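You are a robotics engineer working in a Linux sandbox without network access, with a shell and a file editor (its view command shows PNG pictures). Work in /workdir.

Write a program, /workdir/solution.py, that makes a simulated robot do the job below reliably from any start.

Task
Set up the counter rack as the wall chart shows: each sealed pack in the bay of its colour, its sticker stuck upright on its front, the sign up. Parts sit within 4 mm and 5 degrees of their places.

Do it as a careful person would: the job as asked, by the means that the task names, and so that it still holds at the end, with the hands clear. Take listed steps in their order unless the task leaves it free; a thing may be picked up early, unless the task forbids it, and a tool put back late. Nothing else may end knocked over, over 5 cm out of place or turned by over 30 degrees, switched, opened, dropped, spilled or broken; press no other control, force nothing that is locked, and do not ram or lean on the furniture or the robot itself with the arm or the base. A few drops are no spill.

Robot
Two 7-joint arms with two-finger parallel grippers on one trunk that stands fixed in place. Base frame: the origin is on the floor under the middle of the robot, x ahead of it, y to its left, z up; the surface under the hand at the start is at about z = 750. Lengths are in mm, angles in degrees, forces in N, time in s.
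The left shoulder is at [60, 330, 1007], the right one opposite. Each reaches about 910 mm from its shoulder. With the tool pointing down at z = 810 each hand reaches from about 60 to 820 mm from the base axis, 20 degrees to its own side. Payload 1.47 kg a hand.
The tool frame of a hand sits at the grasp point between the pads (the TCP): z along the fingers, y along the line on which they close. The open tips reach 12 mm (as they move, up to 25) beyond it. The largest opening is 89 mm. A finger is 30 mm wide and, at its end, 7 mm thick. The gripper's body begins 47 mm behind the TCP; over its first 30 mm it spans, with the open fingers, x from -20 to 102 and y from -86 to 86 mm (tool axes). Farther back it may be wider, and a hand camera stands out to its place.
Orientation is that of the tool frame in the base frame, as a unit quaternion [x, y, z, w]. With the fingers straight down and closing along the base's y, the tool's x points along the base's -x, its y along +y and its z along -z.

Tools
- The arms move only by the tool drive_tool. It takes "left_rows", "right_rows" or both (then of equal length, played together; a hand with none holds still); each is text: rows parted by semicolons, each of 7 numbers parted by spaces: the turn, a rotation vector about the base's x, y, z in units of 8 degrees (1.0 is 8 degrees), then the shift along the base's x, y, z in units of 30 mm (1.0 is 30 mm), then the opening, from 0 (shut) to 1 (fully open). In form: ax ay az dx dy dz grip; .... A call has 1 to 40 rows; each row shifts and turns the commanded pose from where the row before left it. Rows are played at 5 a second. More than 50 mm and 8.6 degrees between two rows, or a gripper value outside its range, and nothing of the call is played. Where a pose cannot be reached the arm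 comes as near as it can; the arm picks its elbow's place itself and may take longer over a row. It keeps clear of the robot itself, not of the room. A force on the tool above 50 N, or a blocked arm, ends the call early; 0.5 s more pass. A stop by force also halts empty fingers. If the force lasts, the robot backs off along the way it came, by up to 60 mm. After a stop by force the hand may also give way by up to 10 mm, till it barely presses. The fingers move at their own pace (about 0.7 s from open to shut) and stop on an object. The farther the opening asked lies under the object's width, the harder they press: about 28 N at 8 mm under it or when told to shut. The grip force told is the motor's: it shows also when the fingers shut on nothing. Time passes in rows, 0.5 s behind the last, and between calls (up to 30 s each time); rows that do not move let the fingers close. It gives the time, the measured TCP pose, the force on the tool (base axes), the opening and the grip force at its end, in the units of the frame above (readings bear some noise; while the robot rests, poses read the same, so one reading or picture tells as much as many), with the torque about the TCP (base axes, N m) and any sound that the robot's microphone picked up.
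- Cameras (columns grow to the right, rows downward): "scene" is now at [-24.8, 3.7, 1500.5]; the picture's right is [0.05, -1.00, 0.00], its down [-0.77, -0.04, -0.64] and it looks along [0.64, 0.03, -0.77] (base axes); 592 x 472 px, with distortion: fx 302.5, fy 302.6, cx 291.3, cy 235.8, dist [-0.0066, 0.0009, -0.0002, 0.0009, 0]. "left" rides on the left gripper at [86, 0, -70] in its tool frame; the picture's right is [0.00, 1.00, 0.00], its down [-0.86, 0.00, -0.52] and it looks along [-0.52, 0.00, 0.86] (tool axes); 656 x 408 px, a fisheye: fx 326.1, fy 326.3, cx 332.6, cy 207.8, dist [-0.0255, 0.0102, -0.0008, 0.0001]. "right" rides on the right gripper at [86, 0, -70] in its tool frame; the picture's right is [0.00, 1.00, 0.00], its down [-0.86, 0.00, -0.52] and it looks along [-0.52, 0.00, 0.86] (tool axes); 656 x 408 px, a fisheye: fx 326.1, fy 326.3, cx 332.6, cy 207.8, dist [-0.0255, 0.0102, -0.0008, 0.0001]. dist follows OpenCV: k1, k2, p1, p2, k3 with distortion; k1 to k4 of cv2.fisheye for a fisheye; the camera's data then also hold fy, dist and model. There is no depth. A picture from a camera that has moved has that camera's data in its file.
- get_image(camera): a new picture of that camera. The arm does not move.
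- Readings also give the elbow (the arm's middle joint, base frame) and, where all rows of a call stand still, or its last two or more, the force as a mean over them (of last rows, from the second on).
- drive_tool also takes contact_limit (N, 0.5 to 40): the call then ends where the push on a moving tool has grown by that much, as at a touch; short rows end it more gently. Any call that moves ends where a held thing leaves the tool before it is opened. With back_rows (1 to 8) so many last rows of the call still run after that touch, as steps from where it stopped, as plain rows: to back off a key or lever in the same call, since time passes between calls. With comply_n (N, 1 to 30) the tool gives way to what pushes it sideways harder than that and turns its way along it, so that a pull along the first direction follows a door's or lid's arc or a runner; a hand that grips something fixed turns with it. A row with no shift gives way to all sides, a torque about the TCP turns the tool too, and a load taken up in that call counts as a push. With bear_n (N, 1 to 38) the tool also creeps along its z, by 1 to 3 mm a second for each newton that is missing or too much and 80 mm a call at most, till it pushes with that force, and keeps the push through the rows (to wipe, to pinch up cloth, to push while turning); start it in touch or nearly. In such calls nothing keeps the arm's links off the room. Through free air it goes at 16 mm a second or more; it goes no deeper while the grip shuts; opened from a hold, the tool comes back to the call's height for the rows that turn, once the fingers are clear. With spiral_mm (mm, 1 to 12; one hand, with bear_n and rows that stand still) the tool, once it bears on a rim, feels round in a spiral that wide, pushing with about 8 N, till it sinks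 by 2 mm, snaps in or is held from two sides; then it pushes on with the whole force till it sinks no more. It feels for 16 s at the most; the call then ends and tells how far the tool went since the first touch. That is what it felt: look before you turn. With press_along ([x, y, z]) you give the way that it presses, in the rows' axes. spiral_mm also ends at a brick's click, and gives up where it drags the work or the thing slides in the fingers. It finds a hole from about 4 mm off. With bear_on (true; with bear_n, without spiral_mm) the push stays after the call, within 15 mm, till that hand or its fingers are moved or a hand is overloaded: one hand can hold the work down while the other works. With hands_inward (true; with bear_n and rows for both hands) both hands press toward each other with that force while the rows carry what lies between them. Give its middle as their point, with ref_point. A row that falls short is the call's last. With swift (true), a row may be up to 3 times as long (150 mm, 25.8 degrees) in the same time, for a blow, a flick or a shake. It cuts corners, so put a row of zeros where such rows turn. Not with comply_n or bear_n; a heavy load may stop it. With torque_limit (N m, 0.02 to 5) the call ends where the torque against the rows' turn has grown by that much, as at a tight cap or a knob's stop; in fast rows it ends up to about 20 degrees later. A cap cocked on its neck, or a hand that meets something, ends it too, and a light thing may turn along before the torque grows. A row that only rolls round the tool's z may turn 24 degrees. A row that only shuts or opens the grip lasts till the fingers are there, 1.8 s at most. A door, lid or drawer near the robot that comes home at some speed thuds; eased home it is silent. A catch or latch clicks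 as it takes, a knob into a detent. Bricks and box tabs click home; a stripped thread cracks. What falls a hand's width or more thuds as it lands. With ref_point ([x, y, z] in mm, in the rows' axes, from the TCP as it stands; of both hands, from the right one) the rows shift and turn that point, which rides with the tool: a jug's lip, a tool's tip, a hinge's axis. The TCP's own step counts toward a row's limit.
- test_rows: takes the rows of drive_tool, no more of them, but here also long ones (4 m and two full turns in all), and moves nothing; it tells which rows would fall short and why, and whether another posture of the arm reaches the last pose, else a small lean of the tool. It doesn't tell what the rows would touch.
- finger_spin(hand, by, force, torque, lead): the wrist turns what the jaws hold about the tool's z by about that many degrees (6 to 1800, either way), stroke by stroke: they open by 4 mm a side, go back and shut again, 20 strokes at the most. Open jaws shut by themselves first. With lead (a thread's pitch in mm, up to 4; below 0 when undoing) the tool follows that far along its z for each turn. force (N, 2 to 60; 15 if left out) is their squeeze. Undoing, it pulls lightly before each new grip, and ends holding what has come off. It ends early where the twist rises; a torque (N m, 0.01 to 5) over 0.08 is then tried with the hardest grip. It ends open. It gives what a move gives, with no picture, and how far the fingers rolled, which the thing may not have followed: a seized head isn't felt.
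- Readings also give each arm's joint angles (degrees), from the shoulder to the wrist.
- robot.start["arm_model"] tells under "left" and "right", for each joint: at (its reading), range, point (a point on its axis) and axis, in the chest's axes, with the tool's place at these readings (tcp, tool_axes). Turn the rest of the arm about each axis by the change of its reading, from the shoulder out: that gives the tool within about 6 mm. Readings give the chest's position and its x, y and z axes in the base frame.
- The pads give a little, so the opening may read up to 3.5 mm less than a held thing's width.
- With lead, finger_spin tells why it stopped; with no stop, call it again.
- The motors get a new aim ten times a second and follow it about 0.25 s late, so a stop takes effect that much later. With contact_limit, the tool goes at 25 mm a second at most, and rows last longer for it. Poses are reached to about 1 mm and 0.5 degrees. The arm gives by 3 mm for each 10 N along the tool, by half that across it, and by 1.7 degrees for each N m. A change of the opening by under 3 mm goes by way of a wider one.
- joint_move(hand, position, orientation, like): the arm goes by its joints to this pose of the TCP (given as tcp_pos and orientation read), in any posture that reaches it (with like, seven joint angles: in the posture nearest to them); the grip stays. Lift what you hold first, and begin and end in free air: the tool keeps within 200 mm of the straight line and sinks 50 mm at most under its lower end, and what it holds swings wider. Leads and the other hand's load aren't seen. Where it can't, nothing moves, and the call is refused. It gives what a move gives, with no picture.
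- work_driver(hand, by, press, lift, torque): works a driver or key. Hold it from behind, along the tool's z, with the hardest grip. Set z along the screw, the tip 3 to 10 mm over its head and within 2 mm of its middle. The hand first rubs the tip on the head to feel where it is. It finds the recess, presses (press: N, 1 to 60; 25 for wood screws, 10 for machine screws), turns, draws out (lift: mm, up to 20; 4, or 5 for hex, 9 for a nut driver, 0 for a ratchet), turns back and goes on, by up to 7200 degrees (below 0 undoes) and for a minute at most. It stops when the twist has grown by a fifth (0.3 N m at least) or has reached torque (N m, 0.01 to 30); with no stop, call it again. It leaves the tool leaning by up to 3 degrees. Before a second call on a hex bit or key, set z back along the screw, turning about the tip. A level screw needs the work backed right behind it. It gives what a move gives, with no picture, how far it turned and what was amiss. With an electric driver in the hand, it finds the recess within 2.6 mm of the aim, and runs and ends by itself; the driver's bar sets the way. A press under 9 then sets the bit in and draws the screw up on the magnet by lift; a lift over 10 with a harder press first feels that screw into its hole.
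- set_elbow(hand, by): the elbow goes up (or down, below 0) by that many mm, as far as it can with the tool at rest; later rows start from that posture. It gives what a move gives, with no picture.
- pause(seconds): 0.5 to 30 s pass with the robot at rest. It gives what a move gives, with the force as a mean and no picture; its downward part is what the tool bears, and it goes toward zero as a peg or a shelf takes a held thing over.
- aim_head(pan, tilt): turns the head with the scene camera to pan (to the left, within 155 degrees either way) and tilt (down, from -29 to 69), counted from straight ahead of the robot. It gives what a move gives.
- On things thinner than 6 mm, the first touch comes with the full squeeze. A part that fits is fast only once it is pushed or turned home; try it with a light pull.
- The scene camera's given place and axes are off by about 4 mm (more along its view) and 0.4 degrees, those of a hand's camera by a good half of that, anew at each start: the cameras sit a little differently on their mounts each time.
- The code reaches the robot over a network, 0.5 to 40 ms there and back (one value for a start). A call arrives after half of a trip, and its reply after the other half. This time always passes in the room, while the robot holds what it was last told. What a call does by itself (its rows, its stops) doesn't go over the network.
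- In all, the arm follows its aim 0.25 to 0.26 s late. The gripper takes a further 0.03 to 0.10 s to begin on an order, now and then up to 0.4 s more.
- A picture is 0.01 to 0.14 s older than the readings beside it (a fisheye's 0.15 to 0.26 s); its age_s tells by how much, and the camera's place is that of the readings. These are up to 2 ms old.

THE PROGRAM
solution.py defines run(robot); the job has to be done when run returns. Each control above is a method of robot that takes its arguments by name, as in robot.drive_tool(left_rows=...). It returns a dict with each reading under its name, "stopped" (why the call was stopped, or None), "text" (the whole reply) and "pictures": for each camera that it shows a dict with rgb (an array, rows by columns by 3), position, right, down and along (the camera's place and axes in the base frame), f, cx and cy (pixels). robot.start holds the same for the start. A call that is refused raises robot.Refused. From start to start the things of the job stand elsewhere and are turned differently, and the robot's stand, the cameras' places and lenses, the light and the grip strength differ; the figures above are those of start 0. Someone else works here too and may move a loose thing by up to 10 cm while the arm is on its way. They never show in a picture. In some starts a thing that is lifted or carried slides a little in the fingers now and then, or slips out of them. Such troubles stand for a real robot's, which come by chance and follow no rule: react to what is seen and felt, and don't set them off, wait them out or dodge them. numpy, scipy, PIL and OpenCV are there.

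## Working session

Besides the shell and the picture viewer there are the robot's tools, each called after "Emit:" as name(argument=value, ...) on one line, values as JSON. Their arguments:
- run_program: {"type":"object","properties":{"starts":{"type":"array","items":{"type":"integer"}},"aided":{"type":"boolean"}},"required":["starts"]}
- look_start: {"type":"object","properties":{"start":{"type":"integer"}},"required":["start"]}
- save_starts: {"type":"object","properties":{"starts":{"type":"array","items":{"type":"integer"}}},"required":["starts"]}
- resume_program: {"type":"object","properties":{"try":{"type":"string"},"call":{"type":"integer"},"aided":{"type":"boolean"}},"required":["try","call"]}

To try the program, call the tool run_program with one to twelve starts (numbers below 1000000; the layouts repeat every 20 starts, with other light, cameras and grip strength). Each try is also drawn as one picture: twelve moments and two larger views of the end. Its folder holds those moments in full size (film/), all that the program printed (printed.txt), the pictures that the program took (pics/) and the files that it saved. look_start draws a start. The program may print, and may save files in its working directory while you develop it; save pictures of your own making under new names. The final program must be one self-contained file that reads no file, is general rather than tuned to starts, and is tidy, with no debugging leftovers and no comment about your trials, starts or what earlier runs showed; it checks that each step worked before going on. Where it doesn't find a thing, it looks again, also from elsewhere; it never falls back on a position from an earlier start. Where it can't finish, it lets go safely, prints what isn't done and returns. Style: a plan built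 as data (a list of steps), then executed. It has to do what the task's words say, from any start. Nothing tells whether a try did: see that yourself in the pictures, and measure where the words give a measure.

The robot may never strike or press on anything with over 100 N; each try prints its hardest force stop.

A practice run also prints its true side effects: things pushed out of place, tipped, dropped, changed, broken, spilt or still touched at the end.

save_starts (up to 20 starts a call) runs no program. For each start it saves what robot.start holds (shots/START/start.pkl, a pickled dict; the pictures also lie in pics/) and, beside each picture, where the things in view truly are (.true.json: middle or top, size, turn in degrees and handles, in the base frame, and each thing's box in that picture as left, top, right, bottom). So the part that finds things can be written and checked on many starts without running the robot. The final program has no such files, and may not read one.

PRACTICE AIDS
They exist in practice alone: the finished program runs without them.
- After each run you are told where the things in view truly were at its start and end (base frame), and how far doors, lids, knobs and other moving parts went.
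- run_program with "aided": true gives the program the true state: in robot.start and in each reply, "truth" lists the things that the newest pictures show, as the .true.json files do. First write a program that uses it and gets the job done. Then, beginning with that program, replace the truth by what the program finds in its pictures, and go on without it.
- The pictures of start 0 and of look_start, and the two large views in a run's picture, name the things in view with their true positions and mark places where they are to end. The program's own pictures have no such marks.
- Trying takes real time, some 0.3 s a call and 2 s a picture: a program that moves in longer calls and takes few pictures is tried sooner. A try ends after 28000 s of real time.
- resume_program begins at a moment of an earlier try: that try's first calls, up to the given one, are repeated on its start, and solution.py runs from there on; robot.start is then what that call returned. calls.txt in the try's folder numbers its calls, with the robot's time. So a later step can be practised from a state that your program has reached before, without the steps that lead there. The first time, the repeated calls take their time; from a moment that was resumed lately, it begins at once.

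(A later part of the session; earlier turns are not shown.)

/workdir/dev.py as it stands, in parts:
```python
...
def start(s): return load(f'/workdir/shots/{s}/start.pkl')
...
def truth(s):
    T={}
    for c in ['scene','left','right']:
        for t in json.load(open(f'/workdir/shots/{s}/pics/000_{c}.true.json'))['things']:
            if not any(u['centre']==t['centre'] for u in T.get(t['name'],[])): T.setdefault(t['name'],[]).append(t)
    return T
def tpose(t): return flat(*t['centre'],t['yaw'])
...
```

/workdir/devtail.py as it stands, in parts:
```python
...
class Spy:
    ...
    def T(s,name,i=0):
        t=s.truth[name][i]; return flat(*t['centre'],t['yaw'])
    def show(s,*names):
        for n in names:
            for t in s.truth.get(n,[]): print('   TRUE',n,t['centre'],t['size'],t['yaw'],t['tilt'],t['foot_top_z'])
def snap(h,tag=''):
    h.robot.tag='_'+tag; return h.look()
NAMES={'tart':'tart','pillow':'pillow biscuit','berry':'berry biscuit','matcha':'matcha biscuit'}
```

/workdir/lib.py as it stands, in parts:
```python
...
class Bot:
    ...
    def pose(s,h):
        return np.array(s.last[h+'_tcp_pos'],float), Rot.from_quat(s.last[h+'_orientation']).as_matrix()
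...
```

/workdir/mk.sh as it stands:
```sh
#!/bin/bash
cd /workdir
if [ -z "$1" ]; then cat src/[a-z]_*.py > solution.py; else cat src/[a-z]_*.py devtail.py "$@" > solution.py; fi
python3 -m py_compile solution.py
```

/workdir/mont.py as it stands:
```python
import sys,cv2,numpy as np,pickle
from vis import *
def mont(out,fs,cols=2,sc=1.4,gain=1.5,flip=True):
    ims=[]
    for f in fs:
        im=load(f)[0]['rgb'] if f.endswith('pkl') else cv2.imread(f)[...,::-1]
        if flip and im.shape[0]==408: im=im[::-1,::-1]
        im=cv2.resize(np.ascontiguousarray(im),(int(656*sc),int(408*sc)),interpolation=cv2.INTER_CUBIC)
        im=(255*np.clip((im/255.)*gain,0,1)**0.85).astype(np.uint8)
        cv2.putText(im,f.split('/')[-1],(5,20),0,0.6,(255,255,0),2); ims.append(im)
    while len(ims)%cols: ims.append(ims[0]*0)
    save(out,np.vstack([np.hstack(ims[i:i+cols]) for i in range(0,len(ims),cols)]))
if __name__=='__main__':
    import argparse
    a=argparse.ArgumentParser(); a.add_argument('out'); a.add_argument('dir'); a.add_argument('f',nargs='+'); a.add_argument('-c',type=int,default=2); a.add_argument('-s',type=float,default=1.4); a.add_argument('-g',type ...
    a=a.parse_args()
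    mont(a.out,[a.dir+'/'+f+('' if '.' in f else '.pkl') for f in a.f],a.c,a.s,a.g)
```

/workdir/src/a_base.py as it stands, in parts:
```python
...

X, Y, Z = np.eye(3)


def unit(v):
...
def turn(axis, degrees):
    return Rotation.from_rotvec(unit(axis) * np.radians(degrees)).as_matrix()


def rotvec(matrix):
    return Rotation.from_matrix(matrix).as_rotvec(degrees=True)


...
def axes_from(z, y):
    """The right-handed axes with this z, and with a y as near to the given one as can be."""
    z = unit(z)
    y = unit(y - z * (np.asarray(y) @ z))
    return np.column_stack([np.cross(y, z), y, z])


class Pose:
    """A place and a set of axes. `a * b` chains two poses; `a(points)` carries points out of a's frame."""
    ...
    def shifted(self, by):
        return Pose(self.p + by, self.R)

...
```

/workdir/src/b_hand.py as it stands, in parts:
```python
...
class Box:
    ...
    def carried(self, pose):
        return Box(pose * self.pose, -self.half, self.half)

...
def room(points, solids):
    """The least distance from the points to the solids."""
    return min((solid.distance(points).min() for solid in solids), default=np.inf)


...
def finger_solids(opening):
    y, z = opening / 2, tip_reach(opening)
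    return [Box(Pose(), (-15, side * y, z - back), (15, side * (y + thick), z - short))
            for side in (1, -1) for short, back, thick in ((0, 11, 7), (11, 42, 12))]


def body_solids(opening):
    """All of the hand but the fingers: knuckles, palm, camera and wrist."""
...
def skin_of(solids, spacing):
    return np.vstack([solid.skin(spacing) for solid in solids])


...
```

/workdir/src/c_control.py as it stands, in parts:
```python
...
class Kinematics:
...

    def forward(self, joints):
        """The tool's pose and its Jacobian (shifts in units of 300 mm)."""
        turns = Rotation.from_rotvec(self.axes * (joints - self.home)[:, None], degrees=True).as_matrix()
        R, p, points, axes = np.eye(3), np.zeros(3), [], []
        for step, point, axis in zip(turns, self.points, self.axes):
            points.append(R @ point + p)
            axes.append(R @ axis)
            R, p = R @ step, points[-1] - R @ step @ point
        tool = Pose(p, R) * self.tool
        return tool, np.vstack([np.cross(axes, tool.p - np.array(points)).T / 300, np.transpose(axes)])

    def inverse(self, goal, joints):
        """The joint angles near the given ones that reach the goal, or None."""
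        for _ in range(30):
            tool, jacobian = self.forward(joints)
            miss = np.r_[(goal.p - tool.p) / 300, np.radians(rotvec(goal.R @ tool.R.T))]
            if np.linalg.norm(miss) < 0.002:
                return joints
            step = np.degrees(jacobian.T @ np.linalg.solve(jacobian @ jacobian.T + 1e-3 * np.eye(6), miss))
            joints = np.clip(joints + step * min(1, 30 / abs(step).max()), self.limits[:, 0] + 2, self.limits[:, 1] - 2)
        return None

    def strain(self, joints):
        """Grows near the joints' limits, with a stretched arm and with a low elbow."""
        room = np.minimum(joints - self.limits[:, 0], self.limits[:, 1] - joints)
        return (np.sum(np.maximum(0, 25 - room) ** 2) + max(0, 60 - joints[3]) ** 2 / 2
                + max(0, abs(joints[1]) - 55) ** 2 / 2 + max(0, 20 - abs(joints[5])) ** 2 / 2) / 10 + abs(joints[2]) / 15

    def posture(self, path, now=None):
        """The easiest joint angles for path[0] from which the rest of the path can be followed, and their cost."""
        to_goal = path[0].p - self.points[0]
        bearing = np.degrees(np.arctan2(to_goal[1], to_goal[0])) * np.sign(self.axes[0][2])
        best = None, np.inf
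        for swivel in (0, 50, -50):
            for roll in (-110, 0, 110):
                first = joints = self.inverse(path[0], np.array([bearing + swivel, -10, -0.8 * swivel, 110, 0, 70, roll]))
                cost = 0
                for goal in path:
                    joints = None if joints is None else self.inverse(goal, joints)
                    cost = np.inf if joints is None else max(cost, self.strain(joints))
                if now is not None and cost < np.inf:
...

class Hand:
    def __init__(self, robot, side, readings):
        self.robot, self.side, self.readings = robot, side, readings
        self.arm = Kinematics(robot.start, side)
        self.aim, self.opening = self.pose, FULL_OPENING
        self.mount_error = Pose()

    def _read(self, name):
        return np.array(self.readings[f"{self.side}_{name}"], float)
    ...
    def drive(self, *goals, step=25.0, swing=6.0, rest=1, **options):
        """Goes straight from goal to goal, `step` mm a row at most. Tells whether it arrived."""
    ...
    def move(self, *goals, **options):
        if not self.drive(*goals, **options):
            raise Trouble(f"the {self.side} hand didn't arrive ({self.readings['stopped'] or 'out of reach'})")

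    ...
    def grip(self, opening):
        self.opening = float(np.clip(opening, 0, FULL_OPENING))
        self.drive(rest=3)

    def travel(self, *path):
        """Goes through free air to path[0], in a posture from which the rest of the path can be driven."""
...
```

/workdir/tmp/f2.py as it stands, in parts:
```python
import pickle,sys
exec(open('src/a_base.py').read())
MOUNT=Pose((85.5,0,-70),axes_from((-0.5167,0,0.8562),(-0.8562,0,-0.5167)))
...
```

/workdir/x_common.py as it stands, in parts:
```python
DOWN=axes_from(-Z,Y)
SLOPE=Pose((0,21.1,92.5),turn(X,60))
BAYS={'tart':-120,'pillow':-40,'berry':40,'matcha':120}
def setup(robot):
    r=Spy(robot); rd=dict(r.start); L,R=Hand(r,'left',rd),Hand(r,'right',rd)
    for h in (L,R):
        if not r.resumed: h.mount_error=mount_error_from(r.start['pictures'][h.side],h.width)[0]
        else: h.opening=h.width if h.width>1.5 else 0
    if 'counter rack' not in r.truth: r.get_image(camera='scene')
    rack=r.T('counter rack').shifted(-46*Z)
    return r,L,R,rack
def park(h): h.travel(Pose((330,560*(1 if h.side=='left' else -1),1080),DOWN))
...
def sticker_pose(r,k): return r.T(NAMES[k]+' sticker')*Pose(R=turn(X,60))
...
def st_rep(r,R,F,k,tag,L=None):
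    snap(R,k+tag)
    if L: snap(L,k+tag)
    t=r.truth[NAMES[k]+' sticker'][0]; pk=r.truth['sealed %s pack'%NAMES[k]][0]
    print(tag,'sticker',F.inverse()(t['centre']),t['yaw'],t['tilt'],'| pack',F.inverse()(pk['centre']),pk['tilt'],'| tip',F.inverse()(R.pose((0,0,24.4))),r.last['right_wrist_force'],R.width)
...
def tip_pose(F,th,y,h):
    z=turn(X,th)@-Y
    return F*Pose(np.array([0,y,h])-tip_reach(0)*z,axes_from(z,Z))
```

Emit:
resume_program(try="006_start2", call=80, aided=true)

```text
start 2: the program ran to its end; ended at 172 s after 34 calls; force stops 0; side effects: show berry label is still touched; picture: runs/015_start2/film.png
truly, at the start (base frame, mm): counter rack middle [576.0, 125.0, 796.0], turned -88.0 degrees; sealed tart pack middle [516.0, 441.0, 763.0], turned -179.0 degrees; tart sticker middle [563.0, -195.0, 805.0], turned -97.0 degrees; sealed pillow biscuit pack middle [454.0, 294.0, 763.0], turned -180.0 degrees; pillow biscuit sticker middle [551.0, -294.0, 805.0], turned -97.0 degrees; sealed berry biscuit pack middle [424.0, 449.0, 763.0], turned 171.0 degrees; berry biscuit sticker middle [569.0, -145.0, 805.0], turned -97.0 degrees; sealed matcha biscuit pack middle [598.0, 403.0, 763.0], turned 178.0 degrees; matcha biscuit sticker middle [557.0, -244.0, 805.0], turned -97.0 degrees; sign post middle [385.0, 109.0, 757.0], turned -142.0 degrees; sign post middle [476.0, 121.0, 757.0], turned -134.0 degrees; shop sign middle [423.0, -123.0, 776.0], turned -104.0 degrees; sticker stand middle [560.0, -220.0, 780.0], turned -97.0 degrees; mix label middle [685.0, -130.0, 750.0], turned -78.0 degrees; tart label middle [735.0, -115.0, 750.0], turned -98.0 degrees; tongs middle [700.0, 75.0, 765.0], turned -84.0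 degrees
truly, at the end (base frame, mm): counter rack middle [576.0, 125.0, 796.0], turned -88.0 degrees; sealed tart pack middle [567.0, 246.0, 824.0], turned -88.0 degrees; sealed pillow biscuit pack middle [570.0, 166.0, 824.0], turned -88.0 degrees; sealed berry biscuit pack middle [417.0, 86.0, 764.0], turned -139.0 degrees; berry biscuit sticker middle [462.0, 85.0, 911.0], turned -84.0 degrees; sealed matcha biscuit pack middle [598.0, 403.0, 763.0], turned 178.0 degrees; sign post middle [352.0, 117.0, 757.0], turned 12.0 degrees; sign post middle [477.0, 121.0, 757.0], turned -1.0 degrees; shop sign middle [423.0, -123.0, 776.0], turned -104.0 degrees; tongs middle [700.0, 75.0, 765.0], turned -84.0 degrees; sticker stand middle [560.0, -220.0, 780.0], turned -97.0 degrees; mix label middle [685.0, -130.0, 750.0], turned -78.0 degrees; backing paper middle [685.0, -130.0, 750.0], turned -78.0 degrees; tart label middle [735.0, -115.0, 750.0], turned -98.0 degrees; backing paper middle [735.0, -115.0, 750.0], turned -98.0 degrees; pillow biscuit middle [837.0, 119.0, 759.0], turned -7.0 degrees
===== berry th 55 deep 7 front 3.5 fold 8
pinch [-1.2, -0.9, 0.1] 0.6
   TRUE berry biscuit sticker [565.0, -145.0, 807.0] [40.0, 44.0, 0.0] -97.0 55 [788.0, 826.0]
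   TRUE berry biscuit sticker [556.0, -142.0, 932.0] [40.0, 44.0, 0.0] -97.0 90 [910.0, 954.0]
   TRUE sticker stand [560.0, -220.0, 780.0] [204.0, 56.0, 59.0] -97.0 0 [750.0, 809.0]
in hand [ 0.1 -0.5 40.5] [ 0.  0. -1.] 0.6
stick-out 8.768530045224018
bear sticker [-0.7 -4.6  3.2] -88.0 60 | pack [ -0.1  -0.5 -14. ] 60 | tip [-0.8 10.   6.8] [-3.1, -0.3, 1.0] 0.6
open sticker [-0.7 -4.6  3.2] -88.0 60 | pack [  0.9  -0.5 -14. ] 60 | tip [-0.1  5.5  8.8] [0.4, 0.3, 0.8] 10.0
fold sticker [ -1.8 -10.9   4.1] -89.0 66 | pack [ -0.1  -1.  -13.2] 60 | tip [-1.2 -3.   7.9] [0.3, 0.5, 0.2] 10.0
up6 sticker [ -1.  -11.2   8.6] -88.0 92 | pack [ -0.1  -0.1 -12.7] 58 | tip [-0.1 -2.5 14.3] [-0.1, -0.2, -0.5] 10.0
up14 sticker [ -1.1 -10.6  13.6] -90.0 99 | pack [ 0.7  2.6 -5.3] 65 | tip [ 0.3 -2.5 21.1] [0.2, -1.4, -0.2] 10.0
away sticker [ -3.5 -10.2  58.8] -85.0 108 | pack [  -6.6 -130.9   91.8] 1 | tip [-0.1 -4.2 71. ] [-0.1, -0.1, 0.0] 10.0
   TRUE counter rack [576.0, 125.0, 796.0] [328.0, 118.0, 92.0] -88.0 0 [750.0, 842.0]
```

```bash
cd /workdir; grep -v TRUE $(ls -d runs/0* | tail -1)/printed.txt | head -12
```

```text
===== berry th 55 deep 7 front 3.5 fold 8
pinch [-1.2, -0.9, 0.1] 0.6
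in hand [ 0.1 -0.5 40.5] [ 0.  0. -1.] 0.6
stick-out 8.768530045224018
bear sticker [-0.7 -4.6  3.2] -88.0 60 | pack [ -0.1  -0.5 -14. ] 60 | tip [-0.8 10.   6.8] [-3.1, -0.3, 1.0] 0.6
open sticker [-0.7 -4.6  3.2] -88.0 60 | pack [  0.9  -0.5 -14. ] 60 | tip [-0.1  5.5  8.8] [0.4, 0.3, 0.8] 10.0
fold sticker [ -1.8 -10.9   4.1] -89.0 66 | pack [ -0.1  -1.  -13.2] 60 | tip [-1.2 -3.   7.9] [0.3, 0.5, 0.2] 10.0
up6 sticker [ -1.  -11.2   8.6] -88.0 92 | pack [ -0.1  -0.1 -12.7] 58 | tip [-0.1 -2.5 14.3] [-0.1, -0.2, -0.5] 10.0
up14 sticker [ -1.1 -10.6  13.6] -90.0 99 | pack [ 0.7  2.6 -5.3] 65 | tip [ 0.3 -2.5 21.1] [0.2, -1.4, -0.2] 10.0
away sticker [ -3.5 -10.2  58.8] -85.0 108 | pack [  -6.6 -130.9   91.8] 1 | tip [-0.1 -4.2 71. ] [-0.1, -0.1, 0.0] 10.0
```

```bash
cd /workdir; cat > tmp/t.py <<'E'
exec(open('/workdir/dev.py').read())
exec(open('/workdir/x_common.py').read())
from scipy.optimize import minimize
I=Pose()
def env(k):
    S=SLOPE; E=[Box(S,(-164,-100,-8),(164,0,0)),Box(S,(-164,-95,0),(164,-72,33.5))]
    for u in (-160,-80,0,80,160): E.append(Box(S,(u-9,-86,0),(u+9,-62,30)))
    for kk,u in BAYS.items(): E.append(Box(S,(u-28,-86,0),(u+28,28,26)))
    E.append(Box(I,(-600,-600,-50),(600,600,14)))
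    return E
fin=skin_of(finger_solids(0),5); bod=skin_of(body_solids(0),12)
def press(F,al,az,ro,at=(-8,-17)):
    al,az=np.radians([al,az]); a=np.array([-np.sin(al)*np.cos(az),-np.sin(al)*np.sin(az),np.cos(al)]); R=axes_from(-a,Y)@turn(Z,ro)
    c=np.array([[x,y,24.4] for x in(-15,15) for y in (-7,7)])@R.T
    w=np.exp(-(c[:,2]-c[:,2].min())/0.5); low=(c*w[:,None]).sum(0)/w.sum(); low[2]=c[:,2].min()
    return F*Pose(np.array([*at,0])-low,R)
for th in (30,40,50):
  for k in ['tart','berry']:
    F=SLOPE*Pose((BAYS[k],-27.8,26)); E=env(k); G=tip_pose(F,th,7+8*np.cos(np.radians(th)),4+8*np.sin(np.radians(th)))
    Rs=[b.carried(G) for b in finger_solids(8)+body_solids(8)]
    out=[]
    for al in range(20,81,10):
        for az in range(0,91,15):
            for ro in range(0,360,15):
                P=press(F,al,az,ro); f,b=P(fin),P(bod)
                a,c,d,e=room(b,Rs),room(f,Rs),room(b,E),room(f,E[:7])
                out.append((min(a,c*2.5,d*2,e*3),a,c,d,e,al,az,ro,*(F.R.T@P.x),*(-P.z)))
    out.sort(reverse=True); print(th,k); print(np.array(out[:6]))
print('reach')
for s in range(20):
    st=start(s); K=Kinematics(st,'right'); rack=tpose(truth(s)['counter rack'][0]).shifted(-46*Z); row=[]
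    for k in BAYS:
        F=rack*SLOPE*Pose((BAYS[k],-27.8,26))
        for th in range(30,61,5):
            q,c=K.posture([tip_pose(F,th,12,10),tip_pose(F,th,40,12),tip_pose(F,th,40,50)])
            if c<60: break
        row.append((th,round(c)))
    print(s,row)
E
./py tmp/t.py
```

```text
30 tart
[[ 24.75  24.75  16.46  14.36   8.66  50.    15.   165.     0.59   0.25   0.76  -0.74  -0.66   0.15]
 [ 24.13  24.13  15.36  16.57   8.56  70.     0.   165.     0.33   0.26   0.91  -0.94  -0.3    0.17]
 [ 23.94  25.67   9.58  17.03   9.78  40.    30.   150.     0.61   0.47   0.64  -0.56  -0.82   0.1 ]
 [ 23.52  23.52  11.2   20.71  10.04  50.    15.   150.     0.49   0.49   0.72  -0.74  -0.66   0.15]
 [ 22.31  25.12   9.56  11.15  10.56  60.    15.   180.     0.51   0.     0.86  -0.84  -0.55   0.06]
 [ 22.27  23.8    8.91  13.79   8.72  80.     0.   150.     0.15   0.5    0.85  -0.98  -0.15   0.09]]
30 berry
[[ 24.75  24.75  16.46  14.36   8.66  50.    15.   165.     0.59   0.25   0.76  -0.74  -0.66   0.15]
 [ 23.94  25.67   9.58  17.03   9.78  40.    30.   150.     0.61   0.47   0.64  -0.56  -0.82   0.1 ]
 [ 23.52  23.52  11.2   20.71  10.04  50.    15.   150.     0.49   0.49   0.72  -0.74  -0.66   0.15]
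 [ 21.99  21.99   8.92  15.59  14.33  50.    15.   180.     0.66   0.     0.75  -0.74  -0.66   0.15]
 [ 21.99  22.57  10.62  10.99  17.3   40.    30.   180.     0.81   0.     0.59  -0.56  -0.82   0.1 ]
 [ 21.89  22.81  10.07  10.94  13.53  50.    15.   195.     0.67  -0.25   0.7   -0.74  -0.66   0.15]]
40 tart
[[ 22.36  22.36  13.12  16.57   8.56  70.     0.   165.     0.33   0.26   0.91  -0.94  -0.3    0.17]
 [ 21.55  21.55  14.26  14.36   8.66  50.    15.   165.     0.59   0.25   0.76  -0.74  -0.66   0.15]
 [ 20.71  23.62  10.6   10.36   9.69  60.    15.   150.     0.35   0.49   0.8   -0.84  -0.55   0.06]
 [ 20.45  20.45   9.12  20.71  10.04  50.    15.   150.     0.49   0.49   0.72  -0.74  -0.66   0.15]
 [ 20.35  21.54  10.69  11.69   6.78  70.     0.   180.     0.34   0.     0.94  -0.94  -0.3    0.17]
 [ 20.35  21.54  10.69  11.69   6.78  70.     0.     0.    -0.34  -0.    -0.94  -0.94  -0.3    0.17]]
40 berry
[[ 21.55  21.55  14.26  14.36   8.66  50.    15.   165.     0.59   0.25   0.76  -0.74  -0.66   0.15]
 [ 20.45  20.45   9.12  20.71  10.04  50.    15.   150.     0.49   0.49   0.72  -0.74  -0.66   0.15]
 [ 18.84  18.84   7.99  10.94  13.53  50.    15.   195.     0.67  -0.25   0.7   -0.74  -0.66   0.15]
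 [ 18.34  22.24   7.33  17.03   9.78  40.    30.   150.     0.61   0.47   0.64  -0.56  -0.82   0.1 ]
 [ 18.32  18.32  13.23  15.06   9.17  60.     0.   165.     0.48   0.26   0.84  -0.87  -0.43   0.25]
 [ 17.76  17.76  10.75  12.37   9.76  60.     0.   180.     0.5    0.     0.87  -0.87  -0.43   0.25]]
50 tart
[[ 19.72  19.72  11.09  16.57   8.56  70.     0.   165.     0.33   0.26   0.91  -0.94  -0.3    0.17]
 [ 18.97  18.97   8.46  11.69   6.78  70.     0.   180.     0.34   0.     0.94  -0.94  -0.3    0.17]
 [ 18.97  18.97   8.46  11.69   6.78  70.     0.     0.    -0.34  -0.    -0.94  -0.94  -0.3    0.17]
 [ 18.68  18.68  11.91  14.36   8.66  50.    15.   165.     0.59   0.25   0.76  -0.74  -0.66   0.15]
 [ 18.25  20.56   7.3   10.36   9.69  60.    15.   150.     0.35   0.49   0.8   -0.84  -0.55   0.06]
 [ 17.01  17.01   6.96  20.71  10.04  50.    15.   150.     0.49   0.49   0.72  -0.74  -0.66   0.15]]
50 berry
[[ 18.68  18.68  11.91  14.36   8.66  50.    15.   165.     0.59   0.25   0.76  -0.74  -0.66   0.15]
 [ 17.01  17.01   6.96  20.71  10.04  50.    15.   150.     0.49   0.49   0.72  -0.74  -0.66   0.15]
 [ 16.76  20.56   7.3    8.38   9.69  60.    15.   150.     0.35   0.49   0.8   -0.84  -0.55   0.06]
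 [ 16.33  16.33  11.06  15.06   9.17  60.     0.   165.     0.48   0.26   0.84  -0.87  -0.43   0.25]
 [ 15.28  15.28   8.52  12.37   9.76  60.     0.   180.     0.5    0.     0.87  -0.87  -0.43   0.25]
 [ 13.93  13.93   5.8   26.3   10.39  40.    15.   150.     0.62   0.49   0.61  -0.62  -0.75   0.24]]
reach
0 [(45, 32), (30, 17), (30, 0), (30, 0)]
1 [(30, 0), (30, 0), (30, 0), (30, 0)]
2 [(50, 17), (30, 52), (30, 0), (30, 0)]
3 [(30, 0), (30, 0), (30, 0), (30, 0)]
4 [(45, 49), (35, 16), (30, 1), (30, 0)]
5 [(30, 0), (30, 0), (30, 0), (30, 0)]
6 [(40, 27), (30, 11), (30, 0), (30, 0)]
7 [(30, 1), (30, 0), (30, 0), (30, 0)]
8 [(30, 0), (30, 0), (30, 0), (30, 0)]
9 [(30, 0), (30, 0), (30, 0), (30, 0)]
10 [(50, 7), (35, 8), (30, 0), (30, 0)]
11 [(30, 9), (30, 0), (30, 0), (30, 0)]
12 [(45, 6), (35, 3), (30, 0), (30, 0)]
13 [(30, 0), (30, 0), (30, 0), (30, 0)]
14 [(30, 0), (30, 0), (30, 0), (30, 0)]
15 [(35, 40), (30, 3), (30, 0), (30, 0)]
16 [(30, 5), (30, 0), (30, 0), (30, 0)]
17 [(30, 0), (30, 0), (30, 0), (30, 0)]
18 [(60, 14), (45, 6), (30, 44), (30, 0)]
19 [(30, 0), (30, 0), (30, 0), (30, 0)]
```

```bash
cd /workdir; cat > tmp/t2.py <<'E'
exec(open('/workdir/tmp/t.py').read().split('for th in (30,40,50)')[0])
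def rolled(F,th,rho,hh=6,deep=11.5,ux=0):
    # tab frame: origin at hinge middle, y up the tab, z its normal
    m=np.arcsin(hh/14.67); T=F*Pose((0,-7.33+14.67*np.cos(m),hh),turn(X,th))
    z=turn(Z,-rho)@-Y
    low=15*np.sin(np.radians(rho))
    return T*Pose(np.array([ux,14.67-(deep if rho else 7)+low,0])-24.4*z,axes_from(z,Z))
k='berry'; F=SLOPE*Pose((BAYS[k],-27.8,26)); E=env(k)
for th,rho in [(35,0),(50,0),(35,20),(50,20),(40,30),(50,30)]:
    G=rolled(F,th,rho,ux=5 if rho else 0); Rs=[b.carried(G) for b in finger_solids(8)+body_solids(8)]
    print(th,rho,'right env',room(G(bod),E).round(1),room(G(fin),E).round(1),G.z)
    out=[]
    for al in range(10,61,10):
        for az in range(-60,61,15):
            if press(F,al,az,0).z[2]>-0.35: continue
            for ro in range(0,360,15):
                P=press(F,al,az,ro); f,b=P(fin),P(bod)
                a,c,d,e=room(b,Rs),room(f,Rs),room(b,E),room(f,E[:7])
                out.append((min(a,c*2.5,d*2,e*3),a,c,d,e,al,az,ro,*(F.R.T@P.x),*(-P.z)))
    out.sort(reverse=True); print(np.array(out[:4]))
E
./py tmp/t2.py
```

```text
35 0 right env 12.4 4.7 [ 0.    0.09 -1.  ]
[[ 12.27  12.27  12.     8.64   9.91  40.     0.   345.    -0.74  -0.26  -0.62  -0.64  -0.66   0.38]
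 [ 12.27  12.27  12.    26.15   9.91  40.     0.   165.     0.74   0.26   0.62  -0.64  -0.66   0.38]
 [ 11.86  11.86   7.75   8.2   12.2   20.     0.   270.     0.    -1.     0.    -0.34  -0.81   0.47]
 [ 11.69  11.69  13.25  17.19   9.17  60.   -15.   180.     0.51   0.     0.86  -0.84  -0.32   0.44]]
50 0 right env 24.4 7.5 [ 0.    0.34 -0.94]
[[  9.24   9.24  10.1   17.19   9.17  60.   -15.   180.     0.51   0.     0.86  -0.84  -0.32   0.44]
 [  7.43   7.43   9.12   8.64   9.91  40.     0.   345.    -0.74  -0.26  -0.62  -0.64  -0.66   0.38]
 [  7.27   7.27   3.18  10.09  12.9   40.     0.   330.    -0.66  -0.5   -0.56  -0.64  -0.66   0.38]
 [  6.6    6.6    9.12  26.15   9.91  40.     0.   165.     0.74   0.26   0.62  -0.64  -0.66   0.38]]
35 20 right env 7.4 2.2 [-0.34  0.08 -0.94]
[[ 20.6   20.6   17.88  17.19   9.17  60.   -15.   180.     0.51   0.     0.86  -0.84  -0.32   0.44]
 [ 18.84  24.64   9.5    9.42  10.51  40.     0.    90.    -0.     1.    -0.    -0.64  -0.66   0.38]
 [ 18.4   18.4   12.23  26.15   9.91  40.     0.   165.     0.74   0.26   0.62  -0.64  -0.66   0.38]
 [ 18.16  18.16  12.15  14.51  12.61  60.   -15.   165.     0.55   0.25   0.8   -0.84  -0.32   0.44]]
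50 20 right env 19.9 4.0 [-0.34  0.32 -0.88]
[[ 18.55  18.55  14.03  17.19   9.17  60.   -15.   180.     0.51   0.     0.86  -0.84  -0.32   0.44]
 [ 16.41  16.41   8.44  14.51  12.61  60.   -15.   165.     0.55   0.25   0.8   -0.84  -0.32   0.44]
 [ 15.91  15.91   8.02   8.12  18.08  60.   -15.   210.     0.35  -0.49   0.8   -0.84  -0.32   0.44]
 [ 14.7   14.92   5.88   9.42  10.51  40.     0.    90.    -0.     1.    -0.    -0.64  -0.66   0.38]]
40 30 right env 11.0 2.8 [-0.5   0.15 -0.85]
[[ 20.01  20.01  18.6   17.19   9.17  60.   -15.   180.     0.51   0.     0.86  -0.84  -0.32   0.44]
 [ 19.55  19.55   9.02  21.51  12.2   30.     0.    90.    -0.     1.    -0.    -0.5   -0.75   0.43]
 [ 19.22  19.22  11.21  26.15   9.91  40.     0.   165.     0.74   0.26   0.62  -0.64  -0.66   0.38]
 [ 19.04  19.04  14.46  14.42   8.65  40.     0.   225.     0.54  -0.71   0.45  -0.64  -0.66   0.38]]
50 30 right env 19.0 4.0 [-0.5   0.3  -0.81]
[[ 18.89  18.89  15.9   17.19   9.17  60.   -15.   180.     0.51   0.     0.86  -0.84  -0.32   0.44]
 [ 18.84  21.15   7.89   9.42  10.51  40.     0.    90.    -0.     1.    -0.    -0.64  -0.66   0.38]
 [ 16.91  16.91  12.27  14.42   8.65  40.     0.   225.     0.54  -0.71   0.45  -0.64  -0.66   0.38]
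 [ 16.91  16.91  12.27  14.42   8.65  40.     0.    45.    -0.54   0.71  -0.45  -0.64  -0.66   0.38]]
```

```bash
cd /workdir; ./py - <<'E'
s=open('src/c_control.py').read()
a=s.index('    def forward(self'); b=s.index('class Hand')
s=s[:a]+'''    def forward(self, joints):
        """The tool's pose, a point on each joint's axis, and the axes."""
        turns = Rotation.from_rotvec(self.axes * (joints - self.home)[:, None], degrees=True).as_matrix()
        R, p, points, axes = np.eye(3), np.zeros(3), [], []
        for step, point, axis in zip(turns, self.points, self.axes):
            points.append(R @ point + p)
            axes.append(R @ axis)
            R, p = R @ step, points[-1] - R @ step @ point
        return Pose(p, R) * self.tool, np.array(points), np.array(axes)

    def inverse(self, goal, joints):
        """The joint angles near the given ones that reach the goal, or None. A shift of 300 mm counts as a radian."""
        for _ in range(30):
            tool, points, axes = self.forward(joints)
            miss = np.r_[(goal.p - tool.p) / 300, np.radians(rotvec(goal.R @ tool.R.T))]
            if np.linalg.norm(miss) < 0.002:
                return joints
            jacobian = np.vstack([np.cross(axes, tool.p - points).T / 300, axes.T])
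            step = np.degrees(jacobian.T @ np.linalg.solve(jacobian @ jacobian.T + 1e-3 * np.eye(6), miss))
            joints = np.clip(joints + step * min(1, 30 / abs(step).max()), self.limits[:, 0] + 2, self.limits[:, 1] - 2)
        return None

    def strain(self, joints):
        """Grows near the joints' limits, with a stretched arm or wrist, and with a low elbow or wrist."""
        play = np.minimum(joints - self.limits[:, 0], self.limits[:, 1] - joints)
        elbow, wrist = self.forward(joints)[1][3:5, 2] - TABLE
        lacks = np.r_[25 - play, 0.7 * (60 - joints[3]), 0.7 * (20 - abs(joints[5])), (350 - elbow) / 5, (190 - wrist) / 2]
        return np.sum(np.maximum(0, lacks) ** 2) / 10 + abs(joints[2]) / 15

    def posture(self, path, now=None):
        """The easiest joint angles for path[0] from which the rest of the path can be followed, and their cost."""
        to_goal = path[0].p - self.points[0]
        bearing = np.degrees(np.arctan2(to_goal[1], to_goal[0])) * np.sign(self.axes[0][2])
        best = None, np.inf
        for swivel in (0, 50, -50):
            for roll in (-110, 0, 110):
                first = joints = self.inverse(path[0], np.array([bearing + swivel, -10, -0.8 * swivel, 110, 0, 70, roll]))
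                cost = 0
                for goal in path:
                    joints = None if joints is None else self.inverse(goal, joints)
                    cost = np.inf if joints is None else max(cost, self.strain(joints))
                if now is not None and cost < np.inf:
                    cost += abs(first - now).max() / 25
                if cost < best[1]:
                    best = first, cost
        return best


'''+s[b:]
open('src/c_control.py','w').write(s)
s=open('src/a_base.py').read().replace("X, Y, Z = np.eye(3)\n","X, Y, Z = np.eye(3)\nTABLE = 750.0\n"); open('src/a_base.py','w').write(s)
E
cat > tmp/t3.py <<'E'
exec(open('/workdir/tmp/t.py').read().split('for th in (30,40,50)')[0])
np.set_printoptions(precision=0)
for cfg in [(60,-15,180),(40,0,165),(50,15,165)]:
  print(cfg)
  for s in [1,2,14,12,18]:
    st=start(s); K=Kinematics(st,'left'); rack=tpose(truth(s)['counter rack'][0]).shifted(-46*Z)
    for k in ['tart','matcha']:
        F=rack*SLOPE*Pose((BAYS[k],-27.8,26)); P=press(F,*cfg)
        q,c=K.posture([P*Pose(-80*Z),P])
        if q is None: print(s,k,None); continue
        q2=K.inverse(P,q); pts=K.forward(q2)[1]
        print(s,k,round(c),q,q2,pts[3],pts[4])
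E
./py tmp/t3.py
```

```text
(60, -15, 180)
1 tart 1 [ -2.  -1. -17. 154.  82.  64. 149.] [  5.   9. -10. 150.  98.  60. 143.] [ 155.  330. 1289.] [ 354.  352. 1000.]
1 matcha 0 [ 35.   5.  -6. 145. 127.  43. 145.] [ 38.  19.  -3. 132. 135.  42. 142.] [ 177.  241. 1266.] [ 369.  112. 1001.]
2 tart 1 [-15.  13. -12. 136.  74.  72. 152.] [ -9.  19.  -6. 134.  85.  65. 149.] [ 201.  359. 1268.] [414. 427. 998.]
2 matcha 1 [ 20.  10.  -7. 140. 108.  50. 152.] [ 24.  22.  -3. 129. 118.  47. 148.] [ 204.  268. 1260.] [424. 187. 998.]
14 tart 1 [  9.   5. -12. 147.  90.  61. 151.] [ 15.  15.  -6. 140. 103.  56. 146.] [ 182.  303. 1277.] [395. 277. 999.]
14 matcha 0 [ 40.  14.  -3. 133. 126.  40. 149.] [ 43.  28.  -1. 119. 132.  37. 146.] [ 194.  206. 1242.] [383.  38. 999.]
12 tart 12 [  2.  25.  -5. 118.  89.  60. 161.] [  7.  33.  -1. 111.  95.  54. 159.] [ 263.  307. 1223.] [525. 281. 990.]
12 matcha 23 [ 26.  33.   1. 106. 108.  39. 163.] [ 30.  46.   3.  90. 109.  34. 165.] [ 272.  204. 1174.] [519.  41. 985.]
18 tart 10 [ -9.  25.  -7. 117.  80.  68. 160.] [ -4.  32.  -2. 114.  87.  61. 158.] [ 259.  345. 1229.] [516. 376. 991.]
18 matcha 10 [-30.  40.  56. 116.  86.  21. 158.] [-17.  52.  53. 103.  87.  13. 154.] [ 313.  365. 1161.] [520. 136. 994.]
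(40, 0, 165)
1 tart 21 [ 58. -34. -68. 169. 127.  28. 124.] [ 90.  13. -79. 162. 142.  61. 146.] [ 112.  256. 1291.] [288. 291. 989.]
1 matcha 53 [ -27.   11.   70.  150. -172.   42.  110.] [ -17.   36.   58.  136. -171.   45.   89.] [ 261.  344. 1226.] [346. 108. 980.]
2 tart 1 [ -6.  -2. -14. 158. 107.  58. 150.] [  1.  11.  -8. 149. 121.  57. 145.] [ 167.  337. 1284.] [355. 370. 990.]
2 matcha 131 [ 151.  -48. -125.  157.   -6.  -65.  -97.] [ 162.  -57. -129.  140.   -4.  -61. -100.] [ 324.  373. 1137.] [309. 141. 874.]
14 tart 6 [ 23.  -7. -11. 163. 136.  48. 142.] [ 27.  10.  -7. 150. 146.  51. 138.] [ 154.  289. 1287.] [335. 230. 992.]
14 matcha 44 [ -11.   24.   59.  138. -170.   40.   98.] [  -0.   41.   50.  122. -170.   39.   88.] [ 277.  290. 1207.] [365.  38. 979.]
12 tart 0 [ 12.  15.  -4. 136. 131.  46. 150.] [ 16.  28.  -1. 121. 137.  42. 148.] [ 236.  282. 1242.] [472. 224. 988.]
12 matcha 64 [  96.   55.  -63.  115.  158.   42. -173.] [  85.   65.  -57.   95.  159.   37. -168.] [ 130.   57. 1104.] [433. -34. 952.]
18 tart 2 [ -0.  13.  -6. 139. 116.  53. 153.] [  4.  24.  -2. 127. 124.  49. 151.] [ 229.  320. 1252.] [459. 317. 987.]
18 matcha 20 [ -9.  26.  38. 124. 159.  30. 122.] [ -1.  41.  34. 106. 163.  25. 114.] [ 286.  303. 1200.] [494. 110. 992.]
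(50, 15, 165)
1 tart 16 [-48.  10.  25. 168. 110.  77. 129.] [-39.  20.  32. 159. 127.  71. 125.] [ 187.  397. 1268.] [297. 352. 937.]
1 matcha 460 [ 172.  -70. -135.  149.  -19.  -91. -103.] [ 173.  -76. -129.  135.  -16.  -80. -106.] [ 355.  325. 1046.] [251.  80. 817.]
2 tart 1 [-14.  18. -17. 152. 102.  84. 139.] [ -8.  23.  -9. 147. 116.  80. 139.] [ 219.  359. 1257.] [349. 417. 936.]
2 matcha 297 [ 128.  -90. -123.  154.  -28.  -58. -132.] [ 140.  -95. -117.  139.  -22.  -56. -132.] [313. 479. 958.] [305. 146. 849.]
14 tart 5 [-37.  15.  32. 161. 123.  72. 128.] [-28.  26.  36. 150. 134.  64. 123.] [ 221.  381. 1252.] [343. 285. 937.]
14 matcha 452 [-90. -69. 134. 137.   7. -89.  -8.] [-94. -72. 134. 121.   6. -78.  -8.] [ 116.   43. 1061.] [355.  91. 809.]
12 tart 1 [  4.  26.  -4. 136. 128.  71. 143.] [  9.  34.  -0. 123. 135.  65. 144.] [ 265.  299. 1220.] [467. 270. 934.]
12 matcha 355 [ 156.  -96. -109.  120.  -15.  -50. -133.] [ 169. -100. -105.  100.  -14.  -42. -132.] [351. 335. 944.] [418.   4. 849.]
18 tart 1 [ -8.  26.  -7. 136. 114.  76. 145.] [ -3.  32.  -2. 127. 123.  70. 146.] [ 261.  342. 1226.] [454. 363. 934.]
18 matcha 4 [-26.  41.  47. 128. 145.  48. 115.] [-14.  51.  44. 111. 148.  42. 113.] [ 313.  357. 1162.] [486. 152. 935.]
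```

```bash
cd /workdir; cat > x10.py <<'E'
STRIP=44/3
def pinch2(rho=20,deep=11.5,ux=5):
    z=turn(Z,-rho)@-Y
    return Pose(np.array([ux,STRIP-deep+15*np.sin(np.radians(rho)),0])-24.4*z,axes_from(z,Z))
def tab(F,th,hh):
    return F*Pose((0,-STRIP/2+np.sqrt(STRIP**2-min(hh,7)**2)-max(0,hh-7)*0.55,hh),turn(X,th))
def presser(F,u,y,h=0):
    al,az=np.radians([60,-15]); a=np.array([-np.sin(al)*np.cos(az),-np.sin(al)*np.sin(az),np.cos(al)])
    R=axes_from(-a,np.cross(a,Z))
    if R[2,0]<0: R=R@turn(Z,180)
    return F*Pose(np.array([u,y,h])-R@[-15,0,24.4],R)
def trial(r,L,R,rack,k,th,bear=3):
    print('=====',k,'th',th); name=NAMES[k]+' sticker'; G=pinch2()
    S=sticker_pose(r,k); g=S*Pose((0,STRIP/2,0.7),turn(X,30))*G
    R.opening=20
    R.travel(g*Pose(-100*Z),g); R.move(g*Pose(-30*Z)); R.move(g,step=6); R.grip(0); print('pinch',r.last['right_wrist_force'],R.width); snap(R,k+'pinch'); r.show(name)
    R.move(g.shifted(S.z*20-S.y*3),step=3); R.move(R.aim.shifted(120*Z)); snap(R,k+'held'); r.show(name,'sticker stand')
    t=r.truth[name][0]; H=(R.pose*G.inverse()).inverse()*r.T(name)*Pose(R=turn(X,t['tilt'])); print('in tab frame',H.p+(0,STRIP/2,0),rotvec(H.R))
    G=Pose(-(H.p+(0,STRIP/2,0))*(1,1,0))*G
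    F=rack*SLOPE*Pose((BAYS[k],-28.8+1,26))
    L.opening=0; P=presser(F,-6,-15.5)
    back=P.shifted(12*F.z)*Pose(-110*Z)
    L.travel(back.shifted(60*Z),back,P); L.move(back)
    R.travel((tab(F,th,50)*G).shifted(40*Z),tab(F,th,6)*G,(tab(F,th,6)*G).shifted(25*F.y)); R.move(tab(F,th,30)*G); snap(L,k+'L0')
    R.move(tab(F,th,20)*G,tab(F,th,7)*G,step=3); st_rep(r,R,F,k,'laid')
    print(r.test_rows(left_rows=' '.join(map(str,[0,0,0,*((P.p-L.aim.p)/30),0])))['text'][:400])
    L.move(P.shifted(12*F.z)*Pose(-20*Z)); L.move(P.shifted(12*F.z),P.shifted(3*F.z),step=4); st_rep(r,R,F,k,'near',L)
    L.drive(rest=10,bear_n=bear,press_along=(-F.z).tolist(),bear_on=True); print('L',(P.inverse()(L.pose.p))@P.R.T@F.R,L.force); st_rep(r,R,F,k,'press',L)
    R.grip(8); st_rep(r,R,F,k,'open')
    R.move(R.aim.shifted(6*F.y+1*F.z),step=2); st_rep(r,R,F,k,'back1'); print(r.last['left_wrist_force'])
    R.move(R.aim.shifted(16*F.y),step=3); st_rep(r,R,F,k,'back2',L); print(r.last['left_wrist_force'])
    R.move(R.aim*Pose(-80*Z)); R.travel(Pose((450,-350,1050),DOWN))
    L.aim=L.pose; h=(P.inverse()(L.pose.p)@P.R.T@F.z)
    for y in (0,15):
        L.move(L.aim.shifted(4*F.z),presser(F,-2,y,h+4),step=5)
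        L.drive(rest=10,bear_n=bear,press_along=(-F.z).tolist()); L.aim=L.pose; print('dab',y,L.force,(P.inverse()(L.pose.p))@P.R.T@F.R)
    L.move(L.aim.shifted(12*F.z),back); st_rep(r,L,F,k,'done'); r.show('counter rack')
    L.move(back.shifted(80*Z))
    return abs(F.inverse()(r.T(NAMES[k]+' sticker').p)[2])<10
def run(robot):
    r,L,R,rack=setup(robot); r.verbose=False
    park(L)
    r.get_image(camera='scene')
    trial(r,L,R,rack,'berry',40) and trial(r,L,R,rack,'pillow',40) and trial(r,L,R,rack,'tart',45)
E
./mk.sh x_common.py x10.py
```

```text
(no output)
```

Emit:
resume_program(try="006_start2", call=80, aided=true)

```text
start 2: the program ran to its end; ended at 319 s after 158 calls; force stops 0; side effects: none; picture: runs/016_start2/film.png
truly, at the start (base frame, mm): counter rack middle [576.0, 125.0, 796.0], turned -88.0 degrees; sealed tart pack middle [516.0, 441.0, 763.0], turned -179.0 degrees; tart sticker middle [563.0, -195.0, 805.0], turned -97.0 degrees; sealed pillow biscuit pack middle [454.0, 294.0, 763.0], turned -180.0 degrees; pillow biscuit sticker middle [551.0, -294.0, 805.0], turned -97.0 degrees; sealed berry biscuit pack middle [424.0, 449.0, 763.0], turned 171.0 degrees; berry biscuit sticker middle [569.0, -145.0, 805.0], turned -97.0 degrees; sealed matcha biscuit pack middle [598.0, 403.0, 763.0], turned 178.0 degrees; matcha biscuit sticker middle [557.0, -244.0, 805.0], turned -97.0 degrees; sign post middle [385.0, 109.0, 757.0], turned -142.0 degrees; sign post middle [476.0, 121.0, 757.0], turned -134.0 degrees; shop sign middle [423.0, -123.0, 776.0], turned -104.0 degrees; sticker stand middle [560.0, -220.0, 780.0], turned -97.0 degrees; mix label middle [685.0, -130.0, 750.0], turned -78.0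 degrees; tart label middle [735.0, -115.0, 750.0], turned -98.0 degrees; tongs middle [700.0, 75.0, 765.0], turned -84.0 degrees
truly, at the end (base frame, mm): counter rack middle [576.0, 125.0, 796.0], turned -88.0 degrees; sealed tart pack middle [568.0, 246.0, 824.0], turned -88.0 degrees; tart sticker middle [557.0, 244.0, 832.0], turned -88.0 degrees; sealed pillow biscuit pack middle [571.0, 166.0, 824.0], turned -88.0 degrees; pillow biscuit sticker middle [560.0, 164.0, 832.0], turned -88.0 degrees; sealed berry biscuit pack middle [574.0, 85.0, 824.0], turned -88.0 degrees; berry biscuit sticker middle [563.0, 84.0, 831.0], turned -87.0 degrees; sealed matcha biscuit pack middle [598.0, 403.0, 763.0], turned 178.0 degrees; matcha biscuit sticker middle [557.0, -245.0, 805.0], turned -97.0 degrees; sign post middle [385.0, 109.0, 757.0], turned -142.0 degrees; sign post middle [476.0, 121.0, 757.0], turned -134.0 degrees; shop sign middle [423.0, -123.0, 776.0], turned -104.0 degrees; weighing bowl middle [720.0, 420.0, 784.0], turned -90.0 degrees; sticker stand middle [560.0, -220.0, 780.0], turned -97.0 degrees; tongs middle [700.0, 75.0, 765.0], turned -84.0 degrees; blue marker pen middle [697.0, -638.0, 822.0], turned -57.0 degrees
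truly, parts that move: kitchen scale tare button slides from 0 (shut) to 2 (open) mm: -0 at the start, -0 to -0 on the way, -0 at the end
e [ 0.7 -1.   0.6] [ 0.1 -0.1  0.1]
laid sticker [ 0.2 -1.8  6.3] -88.0 79 | pack [ -1.1  -0.6 -13.9] 60 | tip [ 4.9 13.3 12.3] [0.7, 0.3, -1.0] 0.4
every row is in reach
near sticker [ 0.2 -1.8  6.3] -88.0 79 | pack [ -1.1  -0.6 -13.9] 60 | tip [ 4.9 13.3 12.3] [0.5, 0.0, -0.3] 0.4
L [ 0.4  0.3 -0.3] [-4.3  0.   2.2]
press sticker [ 0.2 -1.8  6.3] -88.0 88 | pack [ -1.1  -0.6 -13.9] 60 | tip [ 4.9 13.1 12.4] [-0.8, 0.3, -0.3] 0.4
open sticker [ 0.3 -1.3  5.4] -88.0 81 | pack [ -1.1  -0.6 -13.9] 60 | tip [ 4.9 13.2 12.4] [0.5, 0.6, 0.2] 7.9
back1 sticker [ 0.3 -0.8  4.5] -88.0 77 | pack [ -1.1  -0.6 -13.9] 60 | tip [ 4.  18.6 14.1] [0.0, 0.6, 0.0] 7.9
[-2.3, -0.3, 2.0]
back2 sticker [0.4 0.2 2.8] -88.0 71 | pack [ -1.1  -0.6 -13.9] 60 | tip [ 4.6 34.4 14.4] [0.2, 0.0, 0.7] 7.9
[-2.5, -0.9, 1.9]
dab 0 [-2.7 -0.3  1.1] [ 4.6 15.2 -0.2]
dab 15 [-3.1  0.5  2.6] [ 4.7 30.3 -0.3]
done sticker [ 0.5  0.8 -0.3] -88.0 60 | pack [ -1.1  -0.6 -13.9] 60 | tip [-91.9   7.9  78.4] [0.1, -0.4, 0.4] 0.0
   TRUE counter rack [576.0, 125.0, 796.0] [328.0, 118.0, 92.0] -88.0 0 [750.0, 842.0]
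===== tart th 45
pinch [-0.1, 0.6, -0.1] 0.3
   TRUE tart sticker [558.0, -194.0, 805.0] [40.0, 44.0, 0.0] -97.0 68 [784.0, 826.0]
   TRUE tart sticker [548.0, -194.0, 933.0] [40.0, 44.0, 0.0] -97.0 90 [911.0, 955.0]
   TRUE sticker stand [560.0, -220.0, 780.0] [204.0, 56.0, 59.0] -97.0 0 [750.0, 809.0]
in tab frame [-1.3 -1.1 -0.2] [-0.  -0.  -0.2]
laid sticker [ 1.1 -2.4  7.3] -88.0 81 | pack [ -1.2  -0.7 -13.7] 60 | tip [ 7.3 12.6 13.3] [0.6, 0.1, 0.0] 0.3
every row is in reach
near sticker [ 1.1 -2.4  7.3] -88.0 81 | pack [ -1.2  -0.7 -13.7] 60 | tip [ 7.3 12.6 13.3] [0.2, -0.2, 0.2] 0.3
L [ 0.8 -0.3  0. ] [-0.8  0.2  0.9]
press sticker [ 1.2 -1.9  6.5] -88.0 88 | pack [ -1.2  -0.7 -13.7] 60 | tip [ 7.3 12.5 13.3] [-0.5, 0.7, -0.5] 0.3
open sticker [ 1.2 -1.9  6.5] -88.0 83 | pack [ -1.2  -0.7 -13.7] 60 | tip [ 7.3 12.5 13.4] [-0.7, 0.3, 0.6] 7.8
back1 sticker [ 1.2 -1.4  5.6] -88.0 79 | pack [ -1.2  -0.7 -13.7] 60 | tip [ 5.8 17.3 14.4] [0.1, 0.1, -0.7] 7.8
[-4.3, 0.2, 2.2]
back2 sticker [ 1.4  0.7 -0.1] -88.0 61 | pack [ -0.2  -0.7 -13.7] 60 | tip [ 6.3 33.5 14.2] [-0.4, 1.2, -0.1] 7.8
[-2.1, 0.1, 1.2]
dab 0 [-2.8  0.2  2.7] [ 5.4 14.6 -0.3]
dab 15 [-2.2  0.8  3.1] [ 4.4 30.4 -0.2]
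done sticker [ 0.4  0.7 -0.1] -88.0 60 | pack [ -1.2  -0.7 -13.7] 60 | tip [-90.8   5.4  77.1] [0.4, 0.5, -0.7] 0.0
   TRUE counter rack [576.0, 125.0, 796.0] [328.0, 118.0, 92.0] -88.0 0 [750.0, 842.0]
```

```bash
cd /workdir; head -22 runs/016_start2/printed.txt; ./py - <<'E'
exec(open('/workdir/dev.py').read())
fs=sorted(glob.glob('runs/016_start2/*berry*.pkl')); print([os.path.basename(f) for f in fs])
E
```

```text
===== berry th 40
pinch [-0.5, -0.6, 0.5] 0.6
   TRUE berry biscuit sticker [565.0, -145.0, 806.0] [40.0, 44.0, 0.0] -97.0 62 [786.0, 827.0]
   TRUE berry biscuit sticker [555.0, -142.0, 932.0] [40.0, 44.0, 0.0] -97.0 90 [910.0, 955.0]
   TRUE sticker stand [560.0, -220.0, 780.0] [204.0, 56.0, 59.0] -97.0 0 [750.0, 809.0]
in tab frame [-0.2 -1.4 -0. ] [ 0.1 -0.1  0.1]
laid sticker [ 0.2 -2.2  6.9] -89.0 79 | pack [ -0.1  -1.  -13.2] 60 | tip [ 5.5 13.1 12.9] [0.4, 0.7, 1.3] 0.6
every row is in reach
near sticker [ 0.2 -2.2  6.9] -89.0 79 | pack [ -0.1  -1.  -13.2] 60 | tip [ 5.5 13.1 12.9] [-0.3, -0.6, -0.5] 0.6
L [ 0.4 -0.  -0.4] [-3.5  0.5  2.2]
press sticker [ 0.2 -2.2  6.9] -89.0 87 | pack [ -0.1  -0.5 -14. ] 60 | tip [ 5.7 13.  12.9] [0.8, 0.4, 0.1] 0.6
open sticker [ 0.3 -1.7  6.1] -88.0 81 | pack [ -0.1  -0.5 -14. ] 60 | tip [ 5.6 13.  13.1] [-0.3, 0.0, 0.4] 7.9
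back1 sticker [ 0.3 -1.2  5.2] -89.0 75 | pack [ -0.1  -0.5 -14. ] 60 | tip [ 5.3 18.4 13.3] [0.2, 0.5, -0.5] 7.9
[-2.8, 0.2, 1.8]
back2 sticker [0.5 0.4 0.4] -87.0 63 | pack [ -0.1  -0.5 -14. ] 60 | tip [ 6.  33.7 13.5] [0.1, 0.0, 1.1] 7.9
[-3.3, 0.7, 1.6]
dab 0 [-2.4  0.1  1.2] [ 5.3 15.1 -0.5]
dab 15 [-2.3 -1.4  0.3] [ 3.1 29.7 -0.5]
done sticker [ 0.5  0.1 -1. ] -87.0 60 | pack [ -0.1  -0.5 -14. ] 60 | tip [-91.9   7.6  79.5] [0.3, -0.5, 0.4] 0.0
   TRUE counter rack [576.0, 125.0, 796.0] [328.0, 118.0, 92.0] -88.0 0 [750.0, 842.0]
===== pillow th 40
pinch [0.8, -0.5, -0.2] 0.4
['008_berrypinch.pkl', '012_berryheld.pkl', '018_berryL0.pkl', '021_berrylaid.pkl', '026_berrynear.pkl', '028_berrynear.pkl', '031_berrypress.pkl', '033_berrypress.pkl', '036_berryopen.pkl', '039_berryback1.pkl', '042_berryback2.pkl', '044_berryback2.pkl', '053_berrydone.pkl']
```

```bash
cd /workdir; ./py mont.py tmp/a.png runs/016_start2 018_berryL0 033_berrypress 042_berryback2 053_berrydone -c 2 -s 1.2
```

```text
(no output)
```

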